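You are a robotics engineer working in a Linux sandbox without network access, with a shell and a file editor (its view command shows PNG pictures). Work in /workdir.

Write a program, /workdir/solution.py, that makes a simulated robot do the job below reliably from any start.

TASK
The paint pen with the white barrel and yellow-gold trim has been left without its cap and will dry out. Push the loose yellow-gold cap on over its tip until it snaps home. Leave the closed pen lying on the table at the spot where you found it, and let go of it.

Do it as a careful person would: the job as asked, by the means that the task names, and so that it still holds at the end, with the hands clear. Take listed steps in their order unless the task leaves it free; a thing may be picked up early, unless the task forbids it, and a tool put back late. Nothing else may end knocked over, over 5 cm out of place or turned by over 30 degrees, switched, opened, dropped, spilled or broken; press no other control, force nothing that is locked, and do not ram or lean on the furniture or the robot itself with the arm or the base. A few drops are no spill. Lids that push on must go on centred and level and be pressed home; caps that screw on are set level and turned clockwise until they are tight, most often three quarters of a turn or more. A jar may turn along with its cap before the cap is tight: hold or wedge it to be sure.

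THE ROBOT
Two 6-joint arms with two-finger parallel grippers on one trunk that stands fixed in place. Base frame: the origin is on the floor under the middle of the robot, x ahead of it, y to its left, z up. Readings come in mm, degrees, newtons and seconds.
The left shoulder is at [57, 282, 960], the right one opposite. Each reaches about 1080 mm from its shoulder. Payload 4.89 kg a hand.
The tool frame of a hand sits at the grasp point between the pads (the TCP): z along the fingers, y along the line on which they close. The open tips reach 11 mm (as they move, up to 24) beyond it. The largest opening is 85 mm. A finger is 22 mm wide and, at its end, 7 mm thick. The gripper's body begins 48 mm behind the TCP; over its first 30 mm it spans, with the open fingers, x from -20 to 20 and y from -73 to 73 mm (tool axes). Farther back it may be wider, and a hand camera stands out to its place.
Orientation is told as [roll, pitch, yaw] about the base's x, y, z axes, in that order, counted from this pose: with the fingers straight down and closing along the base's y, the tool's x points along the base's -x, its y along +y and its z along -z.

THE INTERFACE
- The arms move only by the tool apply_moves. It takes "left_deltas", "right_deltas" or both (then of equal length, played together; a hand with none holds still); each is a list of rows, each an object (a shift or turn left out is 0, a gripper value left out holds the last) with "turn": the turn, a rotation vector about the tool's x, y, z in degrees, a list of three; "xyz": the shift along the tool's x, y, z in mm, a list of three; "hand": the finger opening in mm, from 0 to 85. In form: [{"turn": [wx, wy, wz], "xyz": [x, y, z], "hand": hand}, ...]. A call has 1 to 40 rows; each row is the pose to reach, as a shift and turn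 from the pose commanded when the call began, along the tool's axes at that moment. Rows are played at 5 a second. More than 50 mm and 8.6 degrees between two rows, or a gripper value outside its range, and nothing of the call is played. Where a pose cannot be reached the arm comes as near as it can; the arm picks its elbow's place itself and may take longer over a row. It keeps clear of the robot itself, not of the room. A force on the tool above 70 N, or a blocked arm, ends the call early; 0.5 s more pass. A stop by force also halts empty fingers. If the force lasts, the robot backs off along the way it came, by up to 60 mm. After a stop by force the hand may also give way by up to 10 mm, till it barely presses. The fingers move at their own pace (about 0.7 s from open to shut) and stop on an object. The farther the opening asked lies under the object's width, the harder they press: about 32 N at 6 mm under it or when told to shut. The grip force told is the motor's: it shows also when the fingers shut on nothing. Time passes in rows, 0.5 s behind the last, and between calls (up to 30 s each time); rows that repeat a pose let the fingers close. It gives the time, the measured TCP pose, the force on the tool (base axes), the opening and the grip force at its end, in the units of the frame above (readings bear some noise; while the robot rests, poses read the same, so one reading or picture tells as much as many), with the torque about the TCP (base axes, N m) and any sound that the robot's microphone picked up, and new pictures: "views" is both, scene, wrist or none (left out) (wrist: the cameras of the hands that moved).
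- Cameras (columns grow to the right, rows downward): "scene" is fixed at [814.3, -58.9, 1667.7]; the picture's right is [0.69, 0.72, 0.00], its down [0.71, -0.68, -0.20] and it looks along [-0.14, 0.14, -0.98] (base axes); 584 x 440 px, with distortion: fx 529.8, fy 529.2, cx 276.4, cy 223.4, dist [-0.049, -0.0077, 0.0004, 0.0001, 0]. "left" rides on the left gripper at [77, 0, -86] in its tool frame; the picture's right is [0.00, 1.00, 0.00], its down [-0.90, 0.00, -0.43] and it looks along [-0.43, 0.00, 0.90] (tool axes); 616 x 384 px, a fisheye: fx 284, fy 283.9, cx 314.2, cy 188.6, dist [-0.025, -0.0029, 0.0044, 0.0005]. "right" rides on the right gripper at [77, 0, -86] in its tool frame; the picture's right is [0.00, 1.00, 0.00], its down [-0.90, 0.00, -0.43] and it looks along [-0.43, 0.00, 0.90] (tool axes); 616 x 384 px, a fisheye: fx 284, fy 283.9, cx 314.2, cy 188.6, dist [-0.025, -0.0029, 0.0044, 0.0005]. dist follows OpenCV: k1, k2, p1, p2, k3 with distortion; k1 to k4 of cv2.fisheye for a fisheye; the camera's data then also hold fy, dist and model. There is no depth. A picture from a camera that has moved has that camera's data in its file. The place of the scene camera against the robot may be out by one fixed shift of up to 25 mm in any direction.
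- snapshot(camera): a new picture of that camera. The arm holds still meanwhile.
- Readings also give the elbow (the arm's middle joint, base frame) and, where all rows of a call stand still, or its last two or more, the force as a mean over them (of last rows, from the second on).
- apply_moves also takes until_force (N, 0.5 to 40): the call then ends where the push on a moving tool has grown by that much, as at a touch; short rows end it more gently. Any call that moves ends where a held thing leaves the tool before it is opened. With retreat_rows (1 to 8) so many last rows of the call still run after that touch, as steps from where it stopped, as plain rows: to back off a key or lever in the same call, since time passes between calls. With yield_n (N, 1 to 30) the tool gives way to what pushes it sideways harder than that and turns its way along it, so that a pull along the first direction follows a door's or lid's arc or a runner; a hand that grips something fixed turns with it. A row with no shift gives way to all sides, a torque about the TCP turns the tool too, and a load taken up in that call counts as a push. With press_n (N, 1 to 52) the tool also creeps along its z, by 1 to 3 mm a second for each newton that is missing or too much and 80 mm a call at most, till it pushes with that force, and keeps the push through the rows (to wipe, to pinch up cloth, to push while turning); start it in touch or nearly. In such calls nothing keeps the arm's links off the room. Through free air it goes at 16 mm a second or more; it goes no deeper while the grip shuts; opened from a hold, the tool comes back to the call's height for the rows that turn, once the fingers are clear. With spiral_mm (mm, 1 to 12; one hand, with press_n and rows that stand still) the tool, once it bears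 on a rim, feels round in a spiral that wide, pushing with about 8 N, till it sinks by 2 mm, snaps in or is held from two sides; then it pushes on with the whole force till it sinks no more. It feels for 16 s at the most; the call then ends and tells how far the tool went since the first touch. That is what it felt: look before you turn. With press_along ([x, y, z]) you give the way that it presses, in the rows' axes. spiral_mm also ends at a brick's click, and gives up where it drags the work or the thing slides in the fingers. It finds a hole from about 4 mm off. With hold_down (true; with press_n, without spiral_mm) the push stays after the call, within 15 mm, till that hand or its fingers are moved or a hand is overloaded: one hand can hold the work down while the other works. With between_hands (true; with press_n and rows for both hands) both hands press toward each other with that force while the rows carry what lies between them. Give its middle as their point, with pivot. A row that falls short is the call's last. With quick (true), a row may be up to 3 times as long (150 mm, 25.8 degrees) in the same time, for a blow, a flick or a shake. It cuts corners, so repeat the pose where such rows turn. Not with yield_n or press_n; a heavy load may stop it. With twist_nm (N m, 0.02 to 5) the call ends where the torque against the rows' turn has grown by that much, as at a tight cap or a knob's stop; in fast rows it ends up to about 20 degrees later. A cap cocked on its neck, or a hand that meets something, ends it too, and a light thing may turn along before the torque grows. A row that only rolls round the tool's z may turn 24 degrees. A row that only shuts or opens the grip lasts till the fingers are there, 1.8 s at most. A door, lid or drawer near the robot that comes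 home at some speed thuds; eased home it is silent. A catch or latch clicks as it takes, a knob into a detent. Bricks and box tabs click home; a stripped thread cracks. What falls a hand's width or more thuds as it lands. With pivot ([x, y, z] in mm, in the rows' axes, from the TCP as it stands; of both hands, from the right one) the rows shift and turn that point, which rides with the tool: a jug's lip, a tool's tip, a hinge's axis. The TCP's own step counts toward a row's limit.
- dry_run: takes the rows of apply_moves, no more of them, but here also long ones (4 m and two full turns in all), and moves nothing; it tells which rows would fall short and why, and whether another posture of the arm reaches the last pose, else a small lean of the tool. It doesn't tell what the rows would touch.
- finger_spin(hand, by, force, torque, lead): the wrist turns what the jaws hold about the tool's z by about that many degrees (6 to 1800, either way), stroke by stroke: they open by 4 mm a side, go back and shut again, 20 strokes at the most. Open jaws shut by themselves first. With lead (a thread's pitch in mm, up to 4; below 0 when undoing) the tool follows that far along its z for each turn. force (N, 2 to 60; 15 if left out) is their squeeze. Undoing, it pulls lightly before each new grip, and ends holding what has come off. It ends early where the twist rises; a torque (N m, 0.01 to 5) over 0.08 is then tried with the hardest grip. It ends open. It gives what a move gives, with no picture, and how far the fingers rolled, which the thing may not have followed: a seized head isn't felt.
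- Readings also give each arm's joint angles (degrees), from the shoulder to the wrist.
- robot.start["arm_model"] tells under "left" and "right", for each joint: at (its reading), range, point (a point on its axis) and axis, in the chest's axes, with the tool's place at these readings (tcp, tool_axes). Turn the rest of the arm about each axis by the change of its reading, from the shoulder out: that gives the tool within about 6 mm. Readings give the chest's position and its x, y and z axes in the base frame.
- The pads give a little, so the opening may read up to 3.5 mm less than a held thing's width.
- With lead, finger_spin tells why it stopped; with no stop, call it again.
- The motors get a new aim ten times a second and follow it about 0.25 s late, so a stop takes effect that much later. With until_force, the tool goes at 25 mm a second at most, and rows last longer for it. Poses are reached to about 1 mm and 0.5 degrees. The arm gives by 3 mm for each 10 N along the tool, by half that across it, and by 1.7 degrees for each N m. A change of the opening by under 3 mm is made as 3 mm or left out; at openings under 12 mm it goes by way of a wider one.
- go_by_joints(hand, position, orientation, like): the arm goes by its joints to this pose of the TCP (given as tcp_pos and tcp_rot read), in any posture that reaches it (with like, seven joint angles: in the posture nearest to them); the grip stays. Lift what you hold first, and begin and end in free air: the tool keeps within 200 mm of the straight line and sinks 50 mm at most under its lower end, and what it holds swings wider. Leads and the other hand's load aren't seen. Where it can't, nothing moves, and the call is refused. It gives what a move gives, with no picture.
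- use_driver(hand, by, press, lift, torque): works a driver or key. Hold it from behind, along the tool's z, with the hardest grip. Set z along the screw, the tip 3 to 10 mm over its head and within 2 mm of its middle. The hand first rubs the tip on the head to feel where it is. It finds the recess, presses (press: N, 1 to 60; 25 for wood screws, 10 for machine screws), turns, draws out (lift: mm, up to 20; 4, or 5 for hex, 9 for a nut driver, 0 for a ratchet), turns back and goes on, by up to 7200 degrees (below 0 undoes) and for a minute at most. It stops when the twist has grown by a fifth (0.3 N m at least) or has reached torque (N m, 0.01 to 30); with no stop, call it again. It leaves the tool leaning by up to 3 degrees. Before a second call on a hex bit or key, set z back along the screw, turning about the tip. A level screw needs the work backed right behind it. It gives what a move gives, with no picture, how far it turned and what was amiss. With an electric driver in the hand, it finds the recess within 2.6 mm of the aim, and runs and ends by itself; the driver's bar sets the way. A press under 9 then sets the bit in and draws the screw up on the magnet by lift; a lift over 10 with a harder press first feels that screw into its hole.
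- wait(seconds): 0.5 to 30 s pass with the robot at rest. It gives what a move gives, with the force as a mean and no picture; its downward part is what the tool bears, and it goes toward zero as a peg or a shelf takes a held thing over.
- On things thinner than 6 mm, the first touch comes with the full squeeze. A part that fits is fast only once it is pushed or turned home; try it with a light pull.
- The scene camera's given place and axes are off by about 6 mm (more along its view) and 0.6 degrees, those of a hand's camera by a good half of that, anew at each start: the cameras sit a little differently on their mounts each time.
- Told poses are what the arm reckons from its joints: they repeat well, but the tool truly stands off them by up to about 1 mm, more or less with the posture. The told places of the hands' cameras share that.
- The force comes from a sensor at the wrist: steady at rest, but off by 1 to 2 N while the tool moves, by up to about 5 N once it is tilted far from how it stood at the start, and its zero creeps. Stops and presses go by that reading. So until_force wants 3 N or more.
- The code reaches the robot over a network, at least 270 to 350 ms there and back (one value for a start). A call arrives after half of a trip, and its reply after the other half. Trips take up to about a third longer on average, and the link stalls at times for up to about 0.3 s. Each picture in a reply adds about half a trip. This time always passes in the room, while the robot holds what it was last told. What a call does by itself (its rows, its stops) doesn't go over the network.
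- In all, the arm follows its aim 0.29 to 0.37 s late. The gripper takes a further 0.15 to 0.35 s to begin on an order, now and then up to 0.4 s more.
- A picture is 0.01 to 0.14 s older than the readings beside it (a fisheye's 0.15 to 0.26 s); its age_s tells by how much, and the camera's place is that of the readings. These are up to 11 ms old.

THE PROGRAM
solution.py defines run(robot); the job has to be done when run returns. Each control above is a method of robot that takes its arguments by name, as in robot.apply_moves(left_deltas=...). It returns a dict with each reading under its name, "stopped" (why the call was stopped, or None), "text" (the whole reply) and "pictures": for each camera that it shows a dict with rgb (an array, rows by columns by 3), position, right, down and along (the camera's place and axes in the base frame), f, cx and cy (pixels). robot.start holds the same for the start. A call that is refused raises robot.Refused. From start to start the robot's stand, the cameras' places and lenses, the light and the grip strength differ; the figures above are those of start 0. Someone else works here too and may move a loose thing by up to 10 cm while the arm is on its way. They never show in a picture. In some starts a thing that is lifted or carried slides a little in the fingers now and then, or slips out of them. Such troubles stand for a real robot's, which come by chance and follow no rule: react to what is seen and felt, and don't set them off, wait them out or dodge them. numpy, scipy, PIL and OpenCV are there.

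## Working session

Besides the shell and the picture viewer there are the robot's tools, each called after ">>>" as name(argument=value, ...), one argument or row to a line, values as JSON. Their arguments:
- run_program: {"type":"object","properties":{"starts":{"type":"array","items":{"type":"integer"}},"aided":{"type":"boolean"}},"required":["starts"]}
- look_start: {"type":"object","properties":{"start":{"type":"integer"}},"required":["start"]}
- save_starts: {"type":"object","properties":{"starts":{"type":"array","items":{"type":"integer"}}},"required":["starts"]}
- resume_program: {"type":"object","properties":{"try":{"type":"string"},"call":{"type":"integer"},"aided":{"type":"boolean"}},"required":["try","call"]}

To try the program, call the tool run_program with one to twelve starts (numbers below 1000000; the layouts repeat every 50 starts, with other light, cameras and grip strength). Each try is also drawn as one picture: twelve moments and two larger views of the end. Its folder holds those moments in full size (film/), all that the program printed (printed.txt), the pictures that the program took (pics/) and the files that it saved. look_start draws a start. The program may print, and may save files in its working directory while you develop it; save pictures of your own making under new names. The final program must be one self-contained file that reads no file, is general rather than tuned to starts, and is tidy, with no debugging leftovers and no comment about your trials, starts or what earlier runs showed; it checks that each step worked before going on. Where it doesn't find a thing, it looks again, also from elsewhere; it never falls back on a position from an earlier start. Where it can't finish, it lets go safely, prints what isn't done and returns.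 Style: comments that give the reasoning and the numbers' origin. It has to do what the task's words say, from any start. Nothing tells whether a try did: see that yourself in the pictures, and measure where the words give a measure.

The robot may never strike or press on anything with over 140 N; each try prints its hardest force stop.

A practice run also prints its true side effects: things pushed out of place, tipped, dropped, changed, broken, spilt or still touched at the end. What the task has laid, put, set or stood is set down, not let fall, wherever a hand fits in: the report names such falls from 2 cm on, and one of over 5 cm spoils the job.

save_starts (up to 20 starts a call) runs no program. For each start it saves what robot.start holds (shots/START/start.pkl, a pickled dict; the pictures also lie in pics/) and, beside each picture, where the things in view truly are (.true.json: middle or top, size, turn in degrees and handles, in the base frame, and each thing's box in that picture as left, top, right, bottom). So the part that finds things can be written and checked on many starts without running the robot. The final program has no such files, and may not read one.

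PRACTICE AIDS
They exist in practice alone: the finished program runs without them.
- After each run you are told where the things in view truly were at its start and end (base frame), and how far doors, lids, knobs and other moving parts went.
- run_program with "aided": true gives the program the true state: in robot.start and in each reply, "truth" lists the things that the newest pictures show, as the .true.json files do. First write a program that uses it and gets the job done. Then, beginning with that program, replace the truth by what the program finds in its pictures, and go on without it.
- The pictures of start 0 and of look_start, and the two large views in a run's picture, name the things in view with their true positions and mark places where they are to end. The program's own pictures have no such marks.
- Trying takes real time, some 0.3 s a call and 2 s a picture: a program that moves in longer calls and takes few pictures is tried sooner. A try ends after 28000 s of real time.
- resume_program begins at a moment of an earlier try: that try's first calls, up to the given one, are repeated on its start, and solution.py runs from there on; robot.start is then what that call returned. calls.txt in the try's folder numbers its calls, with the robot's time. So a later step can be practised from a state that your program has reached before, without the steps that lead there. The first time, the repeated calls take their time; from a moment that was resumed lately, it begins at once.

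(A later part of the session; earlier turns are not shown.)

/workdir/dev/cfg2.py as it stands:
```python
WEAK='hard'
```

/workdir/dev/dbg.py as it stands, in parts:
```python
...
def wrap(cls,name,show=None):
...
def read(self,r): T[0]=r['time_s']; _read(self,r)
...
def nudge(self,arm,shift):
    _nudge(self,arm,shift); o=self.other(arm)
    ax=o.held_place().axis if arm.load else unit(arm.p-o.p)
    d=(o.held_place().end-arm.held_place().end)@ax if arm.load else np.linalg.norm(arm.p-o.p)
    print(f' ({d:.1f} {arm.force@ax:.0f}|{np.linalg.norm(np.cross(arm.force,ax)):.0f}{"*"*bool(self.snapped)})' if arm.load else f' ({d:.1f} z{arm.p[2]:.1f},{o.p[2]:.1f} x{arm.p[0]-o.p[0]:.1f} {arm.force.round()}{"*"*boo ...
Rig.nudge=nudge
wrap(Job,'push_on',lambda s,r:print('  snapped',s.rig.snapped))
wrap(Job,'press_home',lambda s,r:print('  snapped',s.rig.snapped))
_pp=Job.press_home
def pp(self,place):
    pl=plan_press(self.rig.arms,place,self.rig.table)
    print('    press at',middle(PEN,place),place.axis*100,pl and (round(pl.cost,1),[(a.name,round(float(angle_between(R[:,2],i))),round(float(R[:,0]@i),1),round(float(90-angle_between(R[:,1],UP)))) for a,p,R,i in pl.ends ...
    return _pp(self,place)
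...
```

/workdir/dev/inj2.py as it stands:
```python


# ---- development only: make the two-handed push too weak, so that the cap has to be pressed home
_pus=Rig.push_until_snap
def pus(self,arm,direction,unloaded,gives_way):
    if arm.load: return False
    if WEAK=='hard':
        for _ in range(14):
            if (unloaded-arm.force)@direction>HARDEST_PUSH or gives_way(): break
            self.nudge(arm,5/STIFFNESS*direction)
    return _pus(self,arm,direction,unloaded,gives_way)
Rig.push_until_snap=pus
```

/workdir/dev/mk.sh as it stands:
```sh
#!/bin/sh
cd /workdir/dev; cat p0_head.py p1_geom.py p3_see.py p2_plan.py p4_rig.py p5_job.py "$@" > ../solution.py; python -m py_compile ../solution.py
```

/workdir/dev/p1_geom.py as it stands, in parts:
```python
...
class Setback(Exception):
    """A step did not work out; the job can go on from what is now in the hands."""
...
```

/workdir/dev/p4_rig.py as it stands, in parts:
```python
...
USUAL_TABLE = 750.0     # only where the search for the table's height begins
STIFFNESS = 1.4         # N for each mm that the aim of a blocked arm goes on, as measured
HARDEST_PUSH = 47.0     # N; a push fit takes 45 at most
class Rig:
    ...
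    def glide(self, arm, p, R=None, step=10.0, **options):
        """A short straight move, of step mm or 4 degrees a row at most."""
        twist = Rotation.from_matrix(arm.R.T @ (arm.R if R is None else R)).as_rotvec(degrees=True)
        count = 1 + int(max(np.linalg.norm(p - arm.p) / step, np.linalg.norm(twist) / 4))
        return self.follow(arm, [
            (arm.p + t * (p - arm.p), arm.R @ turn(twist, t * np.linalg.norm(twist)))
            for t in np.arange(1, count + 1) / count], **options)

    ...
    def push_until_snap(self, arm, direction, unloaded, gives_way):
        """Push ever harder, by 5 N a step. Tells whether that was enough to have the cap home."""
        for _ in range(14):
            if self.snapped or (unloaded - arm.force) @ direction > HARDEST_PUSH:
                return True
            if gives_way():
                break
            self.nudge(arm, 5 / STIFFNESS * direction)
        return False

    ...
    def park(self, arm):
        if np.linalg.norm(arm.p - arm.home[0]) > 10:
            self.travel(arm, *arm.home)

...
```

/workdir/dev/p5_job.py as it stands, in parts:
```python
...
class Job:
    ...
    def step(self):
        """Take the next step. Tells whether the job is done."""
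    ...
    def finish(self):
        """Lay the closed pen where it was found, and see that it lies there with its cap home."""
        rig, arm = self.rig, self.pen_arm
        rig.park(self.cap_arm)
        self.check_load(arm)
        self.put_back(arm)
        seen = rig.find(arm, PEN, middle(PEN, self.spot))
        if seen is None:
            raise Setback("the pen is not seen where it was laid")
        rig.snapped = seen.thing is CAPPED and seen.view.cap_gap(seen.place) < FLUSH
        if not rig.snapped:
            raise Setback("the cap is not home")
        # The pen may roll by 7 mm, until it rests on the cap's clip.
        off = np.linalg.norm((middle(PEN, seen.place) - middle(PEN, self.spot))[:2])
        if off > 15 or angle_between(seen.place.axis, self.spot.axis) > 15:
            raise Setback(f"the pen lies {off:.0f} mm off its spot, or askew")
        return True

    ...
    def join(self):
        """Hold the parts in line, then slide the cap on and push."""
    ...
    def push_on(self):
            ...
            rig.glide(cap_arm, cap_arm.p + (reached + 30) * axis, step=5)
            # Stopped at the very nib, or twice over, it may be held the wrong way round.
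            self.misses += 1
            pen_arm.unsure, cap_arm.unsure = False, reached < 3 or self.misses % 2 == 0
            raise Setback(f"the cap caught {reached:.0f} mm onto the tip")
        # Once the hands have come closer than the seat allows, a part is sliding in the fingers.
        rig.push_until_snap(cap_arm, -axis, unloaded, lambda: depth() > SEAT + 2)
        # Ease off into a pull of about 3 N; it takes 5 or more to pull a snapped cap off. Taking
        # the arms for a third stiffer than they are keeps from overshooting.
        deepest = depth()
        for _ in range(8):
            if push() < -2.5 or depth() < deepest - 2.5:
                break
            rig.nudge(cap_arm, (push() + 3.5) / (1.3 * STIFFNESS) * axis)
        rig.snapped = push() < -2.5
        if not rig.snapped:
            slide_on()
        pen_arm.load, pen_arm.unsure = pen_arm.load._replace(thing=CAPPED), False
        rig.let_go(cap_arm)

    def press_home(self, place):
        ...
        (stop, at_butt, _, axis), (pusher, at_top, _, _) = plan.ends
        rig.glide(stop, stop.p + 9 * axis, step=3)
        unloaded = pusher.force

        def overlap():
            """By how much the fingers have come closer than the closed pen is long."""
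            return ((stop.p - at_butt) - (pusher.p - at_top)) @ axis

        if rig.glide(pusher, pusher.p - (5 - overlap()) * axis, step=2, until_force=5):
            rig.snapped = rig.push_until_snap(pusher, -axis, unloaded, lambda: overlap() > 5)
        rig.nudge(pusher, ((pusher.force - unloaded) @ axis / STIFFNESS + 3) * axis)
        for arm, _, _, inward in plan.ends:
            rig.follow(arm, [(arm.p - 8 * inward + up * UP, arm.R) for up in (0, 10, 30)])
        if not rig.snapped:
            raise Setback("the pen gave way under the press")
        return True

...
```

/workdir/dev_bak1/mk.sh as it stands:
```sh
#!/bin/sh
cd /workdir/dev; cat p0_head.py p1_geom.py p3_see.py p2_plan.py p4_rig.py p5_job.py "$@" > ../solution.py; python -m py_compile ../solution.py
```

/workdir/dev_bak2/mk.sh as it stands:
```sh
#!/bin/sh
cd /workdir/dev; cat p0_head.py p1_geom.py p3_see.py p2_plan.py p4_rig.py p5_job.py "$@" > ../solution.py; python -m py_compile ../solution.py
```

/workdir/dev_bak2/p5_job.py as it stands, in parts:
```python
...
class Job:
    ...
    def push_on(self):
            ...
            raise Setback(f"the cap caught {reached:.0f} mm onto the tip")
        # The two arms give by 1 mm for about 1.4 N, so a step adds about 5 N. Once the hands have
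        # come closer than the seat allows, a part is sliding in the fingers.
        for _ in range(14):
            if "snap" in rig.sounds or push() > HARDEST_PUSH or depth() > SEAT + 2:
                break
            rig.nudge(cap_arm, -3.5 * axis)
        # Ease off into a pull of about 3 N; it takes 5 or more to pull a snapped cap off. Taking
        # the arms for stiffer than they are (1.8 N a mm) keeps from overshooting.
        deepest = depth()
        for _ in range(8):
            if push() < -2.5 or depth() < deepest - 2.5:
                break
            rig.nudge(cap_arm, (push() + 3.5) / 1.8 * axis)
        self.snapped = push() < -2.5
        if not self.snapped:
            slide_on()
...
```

>>> run_program(
  starts=[0,3,4,11,22,29],
  aided=true,
)

```text
start 0: the program crashed; ended at 183 s after 88 calls; force stops 0; side effects: gold marker was pushed out of place; picture: runs/017_start0/film.png
truly, at the start (base frame, mm): paint pen middle [871.0, 113.0, 766.0], turned -1.0 degrees; pen cap middle [880.0, -99.0, 777.0], turned -90.0 degrees
truly, at the end (base frame, mm): paint pen middle [837.0, 62.0, 767.0], turned 149.0 degrees; pen cap middle [810.0, 16.0, 766.0], turned 148.0 degrees
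truly, parts that move: brayer roller turns from 0 (shut) to 360 (open) degrees: 0.3 at the start, 0.3 to 0.3 on the way, 0.3 at the end; sepia ink pad lid turns from 0 (shut) to 170 (open) degrees: -0 at the start, -0 to -0 on the way, -0 at the end; heat tool switch slides from 0 (shut) to 12 (open) mm: 0 at the start, 0 to 0 on the way, 0 at the end
[0] survey
    spot [868.8 112.5 769.4] [ -0.1 100.    0. ] table 762.9
[8] fetch left
    at [872.1 112.8 766.4] [  0.9 100.    0. ] cost 0.0 True lean 90 roll 0 table 759.9
    load [65.3  0.  20.8] 89.5 gap 12.5 table 760.9
[30] find_cap
[36] fetch right
    at [877.  -99.7 778.4] [   0.    0. -100.] cost 0.0 True lean 35 roll 0 table 760.9
    load [13.9 -1.1 36.3] 34.8 gap 16.0 table 760.9
[53] join
    tri pen 1.1mm 0.1deg 0.46;    tri cap 1.4mm 2.0deg 0.83
    tri pen 0.2mm 0.0deg 0.46;    tri cap 0.4mm 0.7deg 0.84
 (23.6 -3|2) (22.0 -3|2)  snapped False
[90] set_aside left
    press at [835.5  60.1 767.4] [-53.  -84.8   0. ] (np.float64(0.0), [('left', 75, 1.0, 0), ('right', 75, -1.0, 0)])
[114] press_home
 (168.6 z786.9,788.5 x-89.1 [-2. -5.  0.]) (168.2 z787.0,788.5 x-88.6 [-5. -8.  2.]) (167.7 z787.0,789.0 x-88.1 [ -7. -12.   1.]) (166.5 z786.8,789.1 x-86.9 [ -9. -14.   2.]*) (166.0 z786.9,789.5 x-86.7 [-11. -19.   2.]*) (166.0 z786.9,790.0 x-86.3 [-15. -23.   3.]*) (166.0 z787.3,790.4 x-85.8 [-17. -27.   5.]*) (165.6 z787.1,790.8 x-84.9 [-20. -31.   5.]*) (165.1 z787.3,791.1 x-84.4 [-22. -35.   5.]*) (165.0 z787.4,791.6 x-84.0 [-24. -39.   6.]*) (164.8 z787.3,792.2 x-83.4 [-26. -43.   5.]*) (167.9 z785.9,788.0 x-89.0 [-1. -3.  0.]*)Traceback (most recent call last):
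  File "<frozen runpy>", line 203, in _run_module_as_main
  File "<frozen runpy>", line 88, in _run_code
  File "solution.py", line 1339, in run
    if job.step():
       ~~~~~~~~^^
  File "solution.py", line 925, in step
    if not (self.needs_pressing(seen.thing) and self.press_home(seen.place)):
                                                ~~~~~~~~~~~~~~~^^^^^^^^^^^^
  File "solution.py", line 1397, in pp
    return _pp(self,place)
  File "solution.py", line 1365, in g
    if show: show(self,r,*a,**k)
             ~~~~^^^^^^^^^^^^^^^
TypeError: <lambda>() takes 2 positional arguments but 3 were given

start 3: the program crashed; ended at 193 s after 90 calls; force stops 0; side effects: gold marker was pushed out of place; picture: runs/017_start3/film.png
truly, at the start (base frame, mm): paint pen middle [921.0, 113.0, 766.0], turned -1.0 degrees; pen cap middle [930.0, -99.0, 777.0], turned -90.0 degrees
truly, at the end (base frame, mm): paint pen middle [888.0, 73.0, 767.0], turned -3.0 degrees; pen cap middle [889.0, 19.0, 766.0], turned 180.0 degrees
truly, parts that move: brayer roller turns from 0 (shut) to 360 (open) degrees: 0.3 at the start, 0.3 to 0.3 on the way, 0.3 at the end; sepia ink pad lid turns from 0 (shut) to 170 (open) degrees: -0 at the start, -0 to -0 on the way, -0 at the end; heat tool switch slides from 0 (shut) to 12 (open) mm: 0 at the start, 0 to 0 on the way, 0 at the end
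[0] survey
    spot [921.5 113.1 766.3] [  1. 100.   0.] table 759.8
[8] fetch left
    at [921.6 112.  764.2] [  1.4 100.    0. ] cost 0.1 True lean 95 roll 3 table 757.7
    load [65.6 -0.4 17.2] 94.5 gap 12.9 table 760.5
[30] find_cap
[36] fetch right
    at [928.2 -98.4 778. ] [   0.    0. -100.] cost 0.0 True lean 35 roll 0 table 760.5
    load [14.2  0.5 36.8] 35.1 gap 16.1 table 760.5
[53] join
    tri pen 2.3mm 0.5deg 0.47;    tri cap 2.4mm 2.7deg 0.83
    tri pen 0.3mm 0.0deg 0.48;    tri cap 0.2mm 0.6deg 0.79
 (23.0 2|1) (21.3 2|1)  snapped False
[90] set_aside left
    press at [889.9  59.8 767. ] [  -0.4 -100.     0. ] (np.float64(0.1), [('left', 75, -1.0, 0), ('right', 75, -1.0, 0)])
[116] press_home
 (168.1 z787.5,786.9 x-0.9 [ 0. -5.  0.]) (167.6 z787.7,787.2 x-0.7 [ 0. -8.  1.]) (166.9 z787.3,786.9 x0.4 [ -0. -12.   1.]) (166.9 z787.0,787.0 x0.0 [ -0. -16.   1.]) (165.9 z787.4,787.0 x0.0 [ -0. -19.   1.]*) (165.3 z787.6,787.1 x0.5 [  0. -22.   0.]*) (165.1 z787.6,787.3 x0.7 [  0. -26.   0.]*) (164.8 z787.6,787.4 x0.6 [  0. -31.   1.]*) (164.5 z787.7,787.9 x0.7 [  0. -34.   1.]*) (164.3 z787.7,787.6 x1.3 [  0. -38.   1.]*) (164.3 z787.7,787.7 x1.1 [  0. -42.   2.]*) (164.3 z787.8,787.5 x2.1 [  0. -46.   2.]*) (164.0 z788.4,787.6 x1.8 [  0. -48.   1.]*) (166.3 z787.1,787.3 x0.1 [  0. -11.   2.]*)Traceback (most recent call last):
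  File "<frozen runpy>", line 203, in _run_module_as_main
  File "<frozen runpy>", line 88, in _run_code
  File "solution.py", line 1339, in run
    if job.step():
       ~~~~~~~~^^
  File "solution.py", line 925, in step
    if not (self.needs_pressing(seen.thing) and self.press_home(seen.place)):
                                                ~~~~~~~~~~~~~~~^^^^^^^^^^^^
  File "solution.py", line 1397, in pp
    return _pp(self,place)
  File "solution.py", line 1365, in g
    if show: show(self,r,*a,**k)
             ~~~~^^^^^^^^^^^^^^^
TypeError: <lambda>() takes 2 positional arguments but 3 were given

start 4: the program crashed; ended at 188 s after 89 calls; force stops 0; side effects: gold marker was pushed out of place; picture: runs/017_start4/film.png
truly, at the start (base frame, mm): paint pen middle [921.0, 63.0, 766.0], turned -1.0 degrees
truly, at the end (base frame, mm): paint pen middle [888.0, 21.0, 767.0], turned 0.0 degrees; pen cap middle [889.0, -33.0, 766.0], turned -180.0 degrees
truly, parts that move: brayer roller turns from 0 (shut) to 360 (open) degrees: 0.3 at the start, 0.3 to 0.3 on the way, 0.3 at the end; sepia ink pad lid turns from 0 (shut) to 170 (open) degrees: -0 at the start, -0 to -0 on the way, -0 at the end; heat tool switch slides from 0 (shut) to 12 (open) mm: 0 at the start, 0 to 0 on the way, 0 at the end
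[0] survey
    spot [922.1  62.4 769.2] [  0.4 100.    0. ] table 762.7
[8] fetch left
    at [921.4  61.3 765.8] [  1.2 100.    0. ] cost 0.4 True lean 95 roll 5 table 759.3
    load [65.2 -0.5 18.1] 94.0 gap 12.8 table 760.5
[30] find_cap
[37] fetch right
    at [ 926.8 -149.3  778. ] [   0.    0. -100.] cost 0.0 True lean 35 roll 0 table 760.5
    load [14.3 -0.5 36. ] 35.1 gap 16.0 table 760.5
[52] join
    tri pen 2.1mm 0.5deg 0.50;    tri cap 1.8mm 2.4deg 0.86
    tri pen 0.2mm 0.1deg 0.50;    tri cap 0.4mm 1.5deg 0.87
 (22.1 1|2)  snapped False
[88] set_aside left
    press at [889.    8.5 767. ] [  -0. -100.    0.] (np.float64(0.0), [('left', 75, -1.0, 0), ('right', 75, -1.0, 0)])
[113] press_home
 (167.8 z786.8,786.9 x-0.7 [ 0. -5.  1.]) (167.8 z787.1,786.8 x-0.3 [-0. -9.  1.]) (167.1 z786.5,786.9 x-0.7 [  0. -12.   1.]) (166.6 z787.4,787.0 x-0.5 [ -0. -16.   1.]) (165.7 z787.1,787.0 x-0.4 [ -0. -19.   1.]*) (165.8 z786.9,786.8 x-1.2 [ -0. -23.   1.]*) (165.4 z786.9,787.0 x-0.6 [  0. -26.   1.]*) (165.2 z786.8,787.3 x-0.5 [ -0. -31.   1.]*) (164.9 z786.9,787.2 x-0.4 [  0. -34.   1.]*) (164.5 z787.5,787.4 x-0.2 [ -0. -38.   1.]*) (164.4 z788.1,787.2 x0.1 [  0. -42.   1.]*) (164.1 z787.5,787.5 x0.1 [ -0. -46.   1.]*) (163.9 z787.7,787.6 x0.3 [  0. -49.   1.]*) (166.1 z786.4,786.9 x0.0 [  0. -11.   1.]*)Traceback (most recent call last):
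  File "<frozen runpy>", line 203, in _run_module_as_main
  File "<frozen runpy>", line 88, in _run_code
  File "solution.py", line 1339, in run
    if job.step():
       ~~~~~~~~^^
  File "solution.py", line 925, in step
    if not (self.needs_pressing(seen.thing) and self.press_home(seen.place)):
                                                ~~~~~~~~~~~~~~~^^^^^^^^^^^^
  File "solution.py", line 1397, in pp
    return _pp(self,place)
  File "solution.py", line 1365, in g
    if show: show(self,r,*a,**k)
             ~~~~^^^^^^^^^^^^^^^
TypeError: <lambda>() takes 2 positional arguments but 3 were given

start 11: the program crashed; ended at 194 s after 93 calls; force stops 0; side effects: gold marker was pushed out of place; picture: runs/017_start11/film.png
truly, at the start (base frame, mm): paint pen middle [871.0, 163.0, 766.0], turned -1.0 degrees; pen cap middle [880.0, -49.0, 777.0], turned -90.0 degrees
truly, at the end (base frame, mm): paint pen middle [835.0, 115.0, 767.0], turned 148.0 degrees; pen cap middle [808.0, 69.0, 766.0], turned 148.0 degrees
truly, parts that move: brayer roller turns from 0 (shut) to 360 (open) degrees: 0.3 at the start, 0.3 to 0.3 on the way, 0.3 at the end; sepia ink pad lid turns from 0 (shut) to 170 (open) degrees: -0 at the start, -0 to -0 on the way, -0 at the end; heat tool switch slides from 0 (shut) to 12 (open) mm: 0 at the start, 0 to 0 on the way, 0 at the end
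[0] survey
    spot [869.8 162.2 767.3] [  0.7 100.    0. ] table 760.8
[9] fetch left
    at [802.3 147.5 765. ] [-27.9  96.    0. ] cost 0.0 True lean 90 roll 0 table 758.5
    load [65.5 -0.  21.4] 89.5 gap 12.2 table 760.4
[36] find_cap
[42] fetch right
    at [876.3 -48.  777.9] [   0.    0. -100.] cost 0.0 True lean 35 roll 0 table 760.4
    load [14.9  0.3 37.6] 34.9 gap 16.0 table 760.4
[59] join
    tri pen 1.7mm 0.5deg 0.48;    tri cap 2.5mm 1.1deg 0.83
    tri pen 0.1mm 0.0deg 0.48;    tri cap 0.3mm 0.1deg 0.84
 (23.7 -1|2) (22.6 -1|2)  snapped False
[96] set_aside left
    press at [833.4 112.  766.9] [-52.1 -85.4   0. ] (np.float64(0.0), [('left', 75, -1.0, 0), ('right', 75, -1.0, 0)])
[119] press_home
 (167.5 z785.9,787.6 x-86.6 [-3. -5.  1.]) (167.2 z786.2,788.0 x-85.9 [-6. -8.  3.]) (166.2 z786.4,788.5 x-85.1 [ -8. -12.   2.]) (165.2 z786.4,788.3 x-84.1 [-10. -16.   3.]*) (164.9 z786.5,789.0 x-83.7 [-12. -20.   3.]*) (164.6 z786.5,789.4 x-83.0 [-15. -24.   4.]*) (164.4 z786.4,790.0 x-82.6 [-17. -28.   3.]*) (164.0 z786.7,790.1 x-82.0 [-19. -31.   4.]*) (163.7 z786.9,790.7 x-81.8 [-21. -36.   4.]*) (163.5 z786.8,791.3 x-81.0 [-24. -40.   5.]*) (163.4 z786.8,791.7 x-80.4 [-27. -44.   6.]*) (167.5 z785.4,787.2 x-86.8 [-2. -2.  1.]*)Traceback (most recent call last):
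  File "<frozen runpy>", line 203, in _run_module_as_main
  File "<frozen runpy>", line 88, in _run_code
  File "solution.py", line 1339, in run
    if job.step():
       ~~~~~~~~^^
  File "solution.py", line 925, in step
    if not (self.needs_pressing(seen.thing) and self.press_home(seen.place)):
                                                ~~~~~~~~~~~~~~~^^^^^^^^^^^^
  File "solution.py", line 1397, in pp
    return _pp(self,place)
  File "solution.py", line 1365, in g
    if show: show(self,r,*a,**k)
             ~~~~^^^^^^^^^^^^^^^
TypeError: <lambda>() takes 2 positional arguments but 3 were given

start 22: the program crashed; ended at 198 s after 91 calls; force stops 0; side effects: gold marker was pushed out of place; picture: runs/017_start22/film.png
truly, at the start (base frame, mm): paint pen middle [971.0, 113.0, 766.0], turned -1.0 degrees
truly, at the end (base frame, mm): paint pen middle [936.0, 74.0, 767.0], turned 0.0 degrees
truly, parts that move: brayer roller turns from 0 (shut) to 360 (open) degrees: 0.3 at the start, 0.3 to 0.3 on the way, 0.3 at the end; sepia ink pad lid turns from 0 (shut) to 170 (open) degrees: -0 at the start, -0 to -0 on the way, -0 at the end
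[0] survey
    spot [968.4 112.7 767.6] [  0.6 100.    0. ] table 761.1
[10] fetch left
    at [971.5 111.4 763.6] [  1.4 100.    0. ] cost 1.4 True lean 100 roll 10 table 757.1
    load [64.9  0.2 14.6] 99.7 gap 12.8 table 759.2
[32] find_cap
[39] fetch right
    at [979.6 -99.2 776.7] [   0.    0. -100.] cost 0.0 True lean 35 roll 0 table 759.2
    load [14.5 -0.8 35.4] 34.9 gap 15.9 table 759.2
[55] join
    tri pen 2.6mm 0.4deg 0.45;    tri cap 0.9mm 1.1deg 0.83
    tri pen 0.1mm 0.1deg 0.46;    tri cap 0.8mm 0.6deg 0.83
 (23.7 1|3) (22.3 0|3)  snapped False
[92] set_aside left
    press at [937.7  58.5 765.7] [  -0.3 -100.     0. ] (np.float64(1.2), [('left', 75, 1.0, -5), ('right', 80, -1.0, -15)])
[119] press_home
 (166.3 z787.1,786.7 x-5.4 [-0. -4.  1.]) (165.8 z787.0,786.8 x-4.4 [-0. -8.  1.]) (165.7 z787.0,786.6 x-4.5 [ -1. -12.   2.]) (165.0 z787.2,787.0 x-4.2 [ -1. -14.   2.]) (164.5 z787.2,786.9 x-4.2 [ -0. -18.   2.]) (163.8 z787.3,786.9 x-3.8 [ -0. -21.   1.]*) (163.9 z787.1,787.0 x-4.3 [ -0. -25.   2.]*) (163.7 z787.3,787.2 x-4.1 [ -1. -29.   3.]*) (163.1 z787.3,787.0 x-3.5 [ -0. -32.   3.]*) (162.6 z787.4,787.2 x-3.8 [ -0. -36.   3.]*) (162.7 z787.3,787.3 x-3.4 [ -1. -39.   2.]*) (162.1 z787.4,787.3 x-3.2 [ -1. -43.   3.]*) (162.1 z787.6,787.3 x-3.2 [ -1. -46.   3.]*) (161.7 z787.4,787.3 x-3.2 [ -0. -50.   4.]*) (164.4 z786.6,786.9 x-4.1 [ -0. -12.   3.]*)Traceback (most recent call last):
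  File "<frozen runpy>", line 203, in _run_module_as_main
  File "<frozen runpy>", line 88, in _run_code
  File "solution.py", line 1339, in run
    if job.step():
       ~~~~~~~~^^
  File "solution.py", line 925, in step
    if not (self.needs_pressing(seen.thing) and self.press_home(seen.place)):
                                                ~~~~~~~~~~~~~~~^^^^^^^^^^^^
  File "solution.py", line 1397, in pp
    return _pp(self,place)
  File "solution.py", line 1365, in g
    if show: show(self,r,*a,**k)
             ~~~~^^^^^^^^^^^^^^^
TypeError: <lambda>() takes 2 positional arguments but 3 were given

start 29: the program crashed; ended at 278 s after 132 calls; force stops 0; side effects: gold marker was pushed out of place; picture: runs/017_start29/film.png
truly, at the start (base frame, mm): paint pen middle [971.0, 113.0, 766.0], turned -1.0 degrees
truly, at the end (base frame, mm): paint pen middle [937.0, 74.0, 767.0], turned -179.0 degrees
truly, parts that move: brayer roller turns from 0 (shut) to 360 (open) degrees: 0.3 at the start, 0.3 to 0.3 on the way, 0.3 at the end; sepia ink pad lid turns from 0 (shut) to 170 (open) degrees: -0 at the start, -0 to -0 on the way, -0 at the end; teal paint flip lid turns from 0 (shut) to 160 (open) degrees: -0 at the start, -0 to -0 on the way, -0 at the end; white paint flip lid turns from 0 (shut) to 160 (open) degrees: -0 at the start, -0 to -0 on the way, -0 at the end
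[0] survey
    spot [969.7 112.7 765.5] [  0.8 100.    0. ] table 759.0
[9] fetch left
    find pen None
Setback: the pen is no longer seen as it was.
[17] recover
[26] fetch left
    at [1037.    61.9  765.2] [-70.5  71.    0. ] cost 14.6 False lean 125 roll 3 table 758.7
[52] fetch left
    at [1035.1   65.8  767. ] [-56.3  82.6   0. ] cost 9.4 False lean 125 roll 8 table 760.5
[74] set_aside left
[87] fetch left
    at [933.9 112.  767. ] [-49.6  86.8   0. ] cost 0.2 True lean 100 roll 0 table 760.5
    load [64.3  0.1  9.7] 100.6 gap 12.8 table 760.5
[109] find_cap
[116] fetch right
    at [976.6 -99.2 778. ] [   0.    0. -100.] cost 0.0 True lean 35 roll 0 table 760.5
    load [15.  -0.1 36.6] 34.8 gap 15.9 table 760.5
[132] join
    tri pen 2.1mm 1.1deg 0.44;    tri cap 2.9mm 1.1deg 0.80
    tri pen 0.1mm 0.1deg 0.46;    tri cap 0.3mm 0.6deg 0.81
 (24.7 -5|1) (22.1 -5|1)  snapped False
[169] set_aside left
    press at [935.4  59.4 767. ] [  -2.2 -100.     0. ] (np.float64(1.2), [('left', 75, -1.0, 5), ('right', 80, -1.0, -15)])
[196] press_home
 (166.7 z786.6,787.7 x-7.3 [ 1. -2.  0.]) (165.6 z787.0,787.7 x-6.8 [ 1. -6. -0.]) (165.5 z787.3,787.8 x-6.9 [ 1. -9. -0.]) (165.2 z786.5,787.8 x-7.0 [  1. -13.   0.]) (164.8 z786.2,787.9 x-6.9 [  1. -17.   1.]) (164.0 z786.4,787.9 x-6.6 [  1. -20.   1.]) (163.7 z786.4,788.0 x-7.0 [  1. -24.   1.]*) (163.4 z786.6,788.2 x-6.6 [  1. -27.   0.]*) (163.0 z786.4,788.2 x-6.6 [  1. -30.   0.]*) (163.0 z786.5,788.0 x-5.9 [  1. -34.   0.]*) (162.7 z786.5,788.2 x-6.0 [  0. -38.   0.]*) (162.2 z786.8,788.4 x-5.8 [  0. -41.   0.]*) (162.3 z786.8,788.3 x-5.5 [  0. -44.   0.]*) (162.3 z786.9,788.6 x-5.4 [  1. -48.   0.]*) (164.5 z786.0,787.6 x-6.3 [  1. -11.   1.]*)Traceback (most recent call last):
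  File "<frozen runpy>", line 203, in _run_module_as_main
  File "<frozen runpy>", line 88, in _run_code
  File "solution.py", line 1339, in run
    if job.step():
       ~~~~~~~~^^
  File "solution.py", line 925, in step
    if not (self.needs_pressing(seen.thing) and self.press_home(seen.place)):
                                                ~~~~~~~~~~~~~~~^^^^^^^^^^^^
  File "solution.py", line 1397, in pp
    return _pp(self,place)
  File "solution.py", line 1365, in g
    if show: show(self,r,*a,**k)
             ~~~~^^^^^^^^^^^^^^^
TypeError: <lambda>() takes 2 positional arguments but 3 were given
```

```bash
cd /workdir/dev; python - <<'EOF'
p='p4_rig.py'; s=open(p).read()
s=s.replace("STIFFNESS = 1.4         # N for each mm that the aim of a blocked arm goes on, as measured","STIFFNESS = 1.1         # N for each mm that one hand's aim goes on against the other, as measured")
s=s.replace('''by 5 N a step. Tells whether that was enough to have the cap home."""
        for _ in range(14):''','''by 4 N a step. Tells whether that was enough to have the cap home."""
        for _ in range(16):''').replace("5 / STIFFNESS * direction","4 / STIFFNESS * direction")
open(p,'w').write(s)
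p='p5_job.py'; s=open(p).read()
s=s.replace("the arms for a third stiffer than they are","the arms for stiffer than they are").replace("(1.3 * STIFFNESS)","(1.6 * STIFFNESS)")
s=s.replace('''        if rig.glide(pusher, pusher.p - (5 - overlap()) * axis, step=2, until_force=5):
            rig.snapped = rig.push_until_snap(pusher, -axis, unloaded, lambda: overlap() > 5)
        rig.nudge(pusher, ((pusher.force - unloaded) @ axis / STIFFNESS + 3) * axis)
''','''        # The pads and the fingers give by 3 mm under the hardest push; at 8 the pen has got away.
        if rig.glide(pusher, pusher.p - (8 - overlap()) * axis, step=2, until_force=5):
            rig.snapped = rig.push_until_snap(pusher, -axis, unloaded, lambda: overlap() > 8)
        rig.glide(pusher, pusher.p + ((pusher.force - unloaded) @ axis / STIFFNESS + 8) * axis)
''')
s=s.replace('''        if not rig.snapped:
            raise Setback("the pen gave way under the press")
        return True
''','''        if not rig.snapped:
            raise Setback("the pen gave way under the press")
        rig.park(self.cap_arm)
        return True
''')
open(p,'w').write(s)
p='dbg.py'; s=open(p).read()
s=s.replace("wrap(Job,'press_home',lambda s,r:","wrap(Job,'press_home',lambda s,r,p:")
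s=s.replace("""f' ({d:.1f} z{arm.p[2]:.1f},{o.p[2]:.1f} x{arm.p[0]-o.p[0]:.1f} {arm.force.round()}{"*"*bool(self.snapped)})'""","""f' ({d:.1f} {np.linalg.norm(arm.force):.0f}{"*"*bool(self.snapped)})'""")
s=s.replace("(round(pl.cost,1),","(round(float(pl.cost),1),")
open(p,'w').write(s)
EOF
echo "WEAK='weak'" > cfg2.py; cat > quiet.py <<'EOF'


import builtins
_p=builtins.print
def print(*a,**k):
    s=' '.join(map(str,a))
    if not s.startswith(('    tri','    at','    load','    is_mouth','    spot')) and 'find_cap' not in s and 'recover' not in s and 'survey' not in s: _p(*a,**k)
    open('full.txt','a').write(s+k.get('end','\n'))
EOF
./mk.sh dbg.py cfg2.py inj2.py quiet.py
```

```text
(no output)
```

>>> run_program(
  starts=[0,7,21,22,30,8],
  aided=true,
)

```text
start 0: the program ran to its end; ended at 216 s after 102 calls; force stops 0; side effects: none; picture: runs/018_start0/film.png
truly, at the start (base frame, mm): paint pen middle [871.0, 113.0, 766.0], turned -1.0 degrees; pen cap middle [880.0, -99.0, 777.0], turned -90.0 degrees
truly, at the end (base frame, mm): paint pen middle [869.0, 112.0, 767.0], turned 179.0 degrees; pen cap middle [868.0, 166.0, 766.0], turned -1.0 degrees
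truly, parts that move: brayer roller turns from 0 (shut) to 360 (open) degrees: 0.3 at the start, 0.3 to 0.3 on the way, 0.3 at the end; sepia ink pad lid turns from 0 (shut) to 170 (open) degrees: -0 at the start, -0 to -0 on the way, -0 at the end; heat tool switch slides from 0 (shut) to 12 (open) mm: 0 at the start, 0 to 0 on the way, 0 at the end
[8] fetch left
[36] fetch right
[54] join
 (24.0 -3|2) (22.2 -3|2)  snapped False
[91] set_aside left
    press at [832.4  62.2 767.3] [-52.4 -85.2   0. ] (0.0, [('left', 75, 1.0, 0), ('right', 75, -1.0, 0)])
[115] press_home
 (168.6 5) (168.0 10) (167.7 15) (166.4 19*)  snapped True
[166] fetch left
[189] finish
[189] put_back left
    cap_gap -0.4
Done: the cap is snapped home and the pen lies where it was found.

start 7: the program ran to its end; ended at 345 s after 170 calls; force stops 0; side effects: none; picture: runs/018_start7/film.png
truly, at the start (base frame, mm): paint pen middle [971.0, 113.0, 766.0], turned -1.0 degrees; pen cap middle [980.0, -99.0, 777.0], turned -90.0 degrees
truly, at the end (base frame, mm): paint pen middle [971.0, 111.0, 767.0], turned 0.0 degrees; pen cap middle [973.0, 164.0, 767.0], turned 179.0 degrees
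truly, parts that move: brayer roller turns from 0 (shut) to 360 (open) degrees: 0.3 at the start, 0.3 to 0.3 on the way, 0.3 at the end; sepia ink pad lid turns from 0 (shut) to 170 (open) degrees: -0 at the start, -0 to -0 on the way, -0 at the end; heat tool switch slides from 0 (shut) to 12 (open) mm: 0 at the start, 0 to 0 on the way, 0 at the end
[9] fetch left
[37] fetch right
[52] join
Setback: the pen slipped out of the fingers.
[69] fetch left
[90] join
Setback: the cap slipped out of the fingers.
[123] fetch right
Setback: the cap slipped out of the fingers.
[166] fetch right
[193] join
 (23.5 -1|2) (22.3 -1|2)  snapped False
[222] set_aside left
    press at [938.9  60.4 765.6] [-50.2  86.5   0. ] (1.6, [('right', 85, -1.0, -30), ('left', 75, -1.0, 0)])
[247] press_home
 (165.4 5) (164.9 9) (164.6 13) (163.3 15*)  snapped True
[302] fetch left
[323] finish
[323] put_back left
    cap_gap -0.3
Done: the cap is snapped home and the pen lies where it was found.

start 21: the program ran to its end; ended at 420 s after 204 calls; force stops 0; side effects: none; picture: runs/018_start21/film.png
truly, at the start (base frame, mm): paint pen middle [871.0, 163.0, 766.0], turned -1.0 degrees; pen cap middle [880.0, -49.0, 777.0], turned -90.0 degrees; canvas panel middle [1090.0, -220.0, 762.0], turned -90.0 degrees
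truly, at the end (base frame, mm): paint pen middle [870.0, 160.0, 767.0], turned 179.0 degrees; canvas panel middle [1090.0, -220.0, 762.0], turned -90.0 degrees; pen cap middle [869.0, 214.0, 767.0], turned 0.0 degrees
truly, parts that move: brayer roller turns from 0 (shut) to 360 (open) degrees: 0.3 at the start, 0.3 to 0.3 on the way, 0.3 at the end; sepia ink pad lid turns from 0 (shut) to 170 (open) degrees: -0 at the start, -0 to -0 on the way, -0 at the end; heat tool switch slides from 0 (shut) to 12 (open) mm: 0 at the start, 0 to 0 on the way, 0 at the end
[9] fetch left
[38] fetch right
[54] join
Setback: the pen slipped out of the fingers.
[67] fetch left
[89] join
Setback: the cap slipped out of the fingers.
[118] fetch right
[146] join
Setback: the pen is not seen where the fingers should hold it.
[166] put_down left
[189] fetch left
[217] join
 (22.9 -2|2)  snapped False
[246] set_aside left
    press at [836.6 109.5 766.6] [   0.7 -100.     0. ] (0.0, [('left', 75, 1.0, 0), ('right', 75, -1.0, 0)])
[268] press_home
 (168.2 4) (167.4 8) (166.8 13) (166.7 16) (166.0 20) (165.4 24) (165.0 28) (164.4 31*)  snapped True
[331] fetch left
[357] finish
[357] put_back left
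Setback: the capped pen slipped out of the fingers.
[376] fetch left
[398] finish
[398] put_back left
    cap_gap -0.35
Done: the cap is snapped home and the pen lies where it was found.

start 22: the program ran to its end; ended at 231 s after 105 calls; force stops 0; side effects: none; picture: runs/018_start22/film.png
truly, at the start (base frame, mm): paint pen middle [971.0, 113.0, 766.0], turned -1.0 degrees
truly, at the end (base frame, mm): paint pen middle [972.0, 110.0, 767.0], turned 180.0 degrees
truly, parts that move: brayer roller turns from 0 (shut) to 360 (open) degrees: 0.3 at the start, 0.3 to 0.3 on the way, 0.3 at the end; sepia ink pad lid turns from 0 (shut) to 170 (open) degrees: -0 at the start, -0 to -0 on the way, -0 at the end
[10] fetch left
[39] fetch right
[55] join
 (23.4 1|3) (21.8 1|3)  snapped False
[92] set_aside left
    press at [939.   58.9 765.6] [  -0.4 -100.     0. ] (1.2, [('left', 75, -1.0, 5), ('right', 80, -1.0, -15)])
[119] press_home
 (166.4 5) (165.9 9) (165.7 12) (164.8 15) (164.6 17) (163.7 21*)  snapped True
[177] fetch left
[202] finish
[202] put_back left
    cap_gap 0.52
Done: the cap is snapped home and the pen lies where it was found.

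start 30: the program ran to its end; ended at 317 s after 155 calls; force stops 0; side effects: none; picture: runs/018_start30/film.png
truly, at the start (base frame, mm): paint pen middle [921.0, 113.0, 766.0], turned -1.0 degrees
truly, at the end (base frame, mm): paint pen middle [919.0, 112.0, 767.0], turned 0.0 degrees; pen cap middle [918.0, 166.0, 766.0], turned -1.0 degrees
truly, parts that move: brayer roller turns from 0 (shut) to 360 (open) degrees: 0.3 at the start, 0.3 to 0.3 on the way, 0.3 at the end; sepia ink pad lid turns from 0 (shut) to 170 (open) degrees: -0 at the start, -0 to -0 on the way, -0 at the end; heat tool switch slides from 0 (shut) to 12 (open) mm: 0 at the start, 0 to 0 on the way, 0 at the end
[9] fetch left
[48] fetch right
[64] join
Setback: the pen slipped out of the fingers.
[84] fetch left
[107] join
Setback: the pen slipped out of the fingers.
[121] fetch left
[143] join
 (23.7 1|0) (21.9 1|0)  snapped False
[175] set_aside left
    press at [885.2  59.3 766.5] [ -7.  -99.8   0. ] (0.0, [('left', 75, 1.0, 0), ('right', 75, -1.0, 0)])
[202] press_home
 (167.2 5) (166.8 9) (166.2 12) (166.0 16) (165.9 20) (165.2 24) (165.0 28) (164.1 30*)  snapped True
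[264] fetch left
[288] finish
[288] put_back left
    cap_gap -0.42
Done: the cap is snapped home and the pen lies where it was found.

start 8: the program ran to its end; ended at 311 s after 149 calls; force stops 0; side effects: none; picture: runs/018_start8/film.png
truly, at the start (base frame, mm): paint pen middle [921.0, 113.0, 766.0], turned -1.0 degrees; pen cap middle [930.0, -99.0, 777.0], turned -90.0 degrees
truly, at the end (base frame, mm): paint pen middle [922.0, 111.0, 767.0], turned 177.0 degrees; pen cap middle [921.0, 165.0, 766.0], turned 0.0 degrees
truly, parts that move: brayer roller turns from 0 (shut) to 360 (open) degrees: 0.3 at the start, 0.3 to 0.3 on the way, 0.3 at the end; sepia ink pad lid turns from 0 (shut) to 170 (open) degrees: -0 at the start, -0 to -0 on the way, -0 at the end; heat tool switch slides from 0 (shut) to 12 (open) mm: 0 at the start, 0 to 0 on the way, 0 at the end
[8] fetch left
[37] fetch right
[53] join
Setback: the cap slipped out of the fingers.
[78] fetch right
[105] join
Setback: the pen slipped out of the fingers.
[124] fetch left
[150] join
 (23.0 0|2)  snapped False
[183] set_aside left
    press at [891.8  58.8 766.9] [   0.9 -100.     0. ] (0.2, [('left', 75, -1.0, 0), ('right', 75, -1.0, 0)])
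[204] press_home
 (168.1 5) (167.1 9) (166.9 12) (166.1 15) (165.6 18*)  snapped True
[258] fetch left
[283] finish
[283] put_back left
    cap_gap -0.04
Done: the cap is snapped home and the pen lies where it was found.
```

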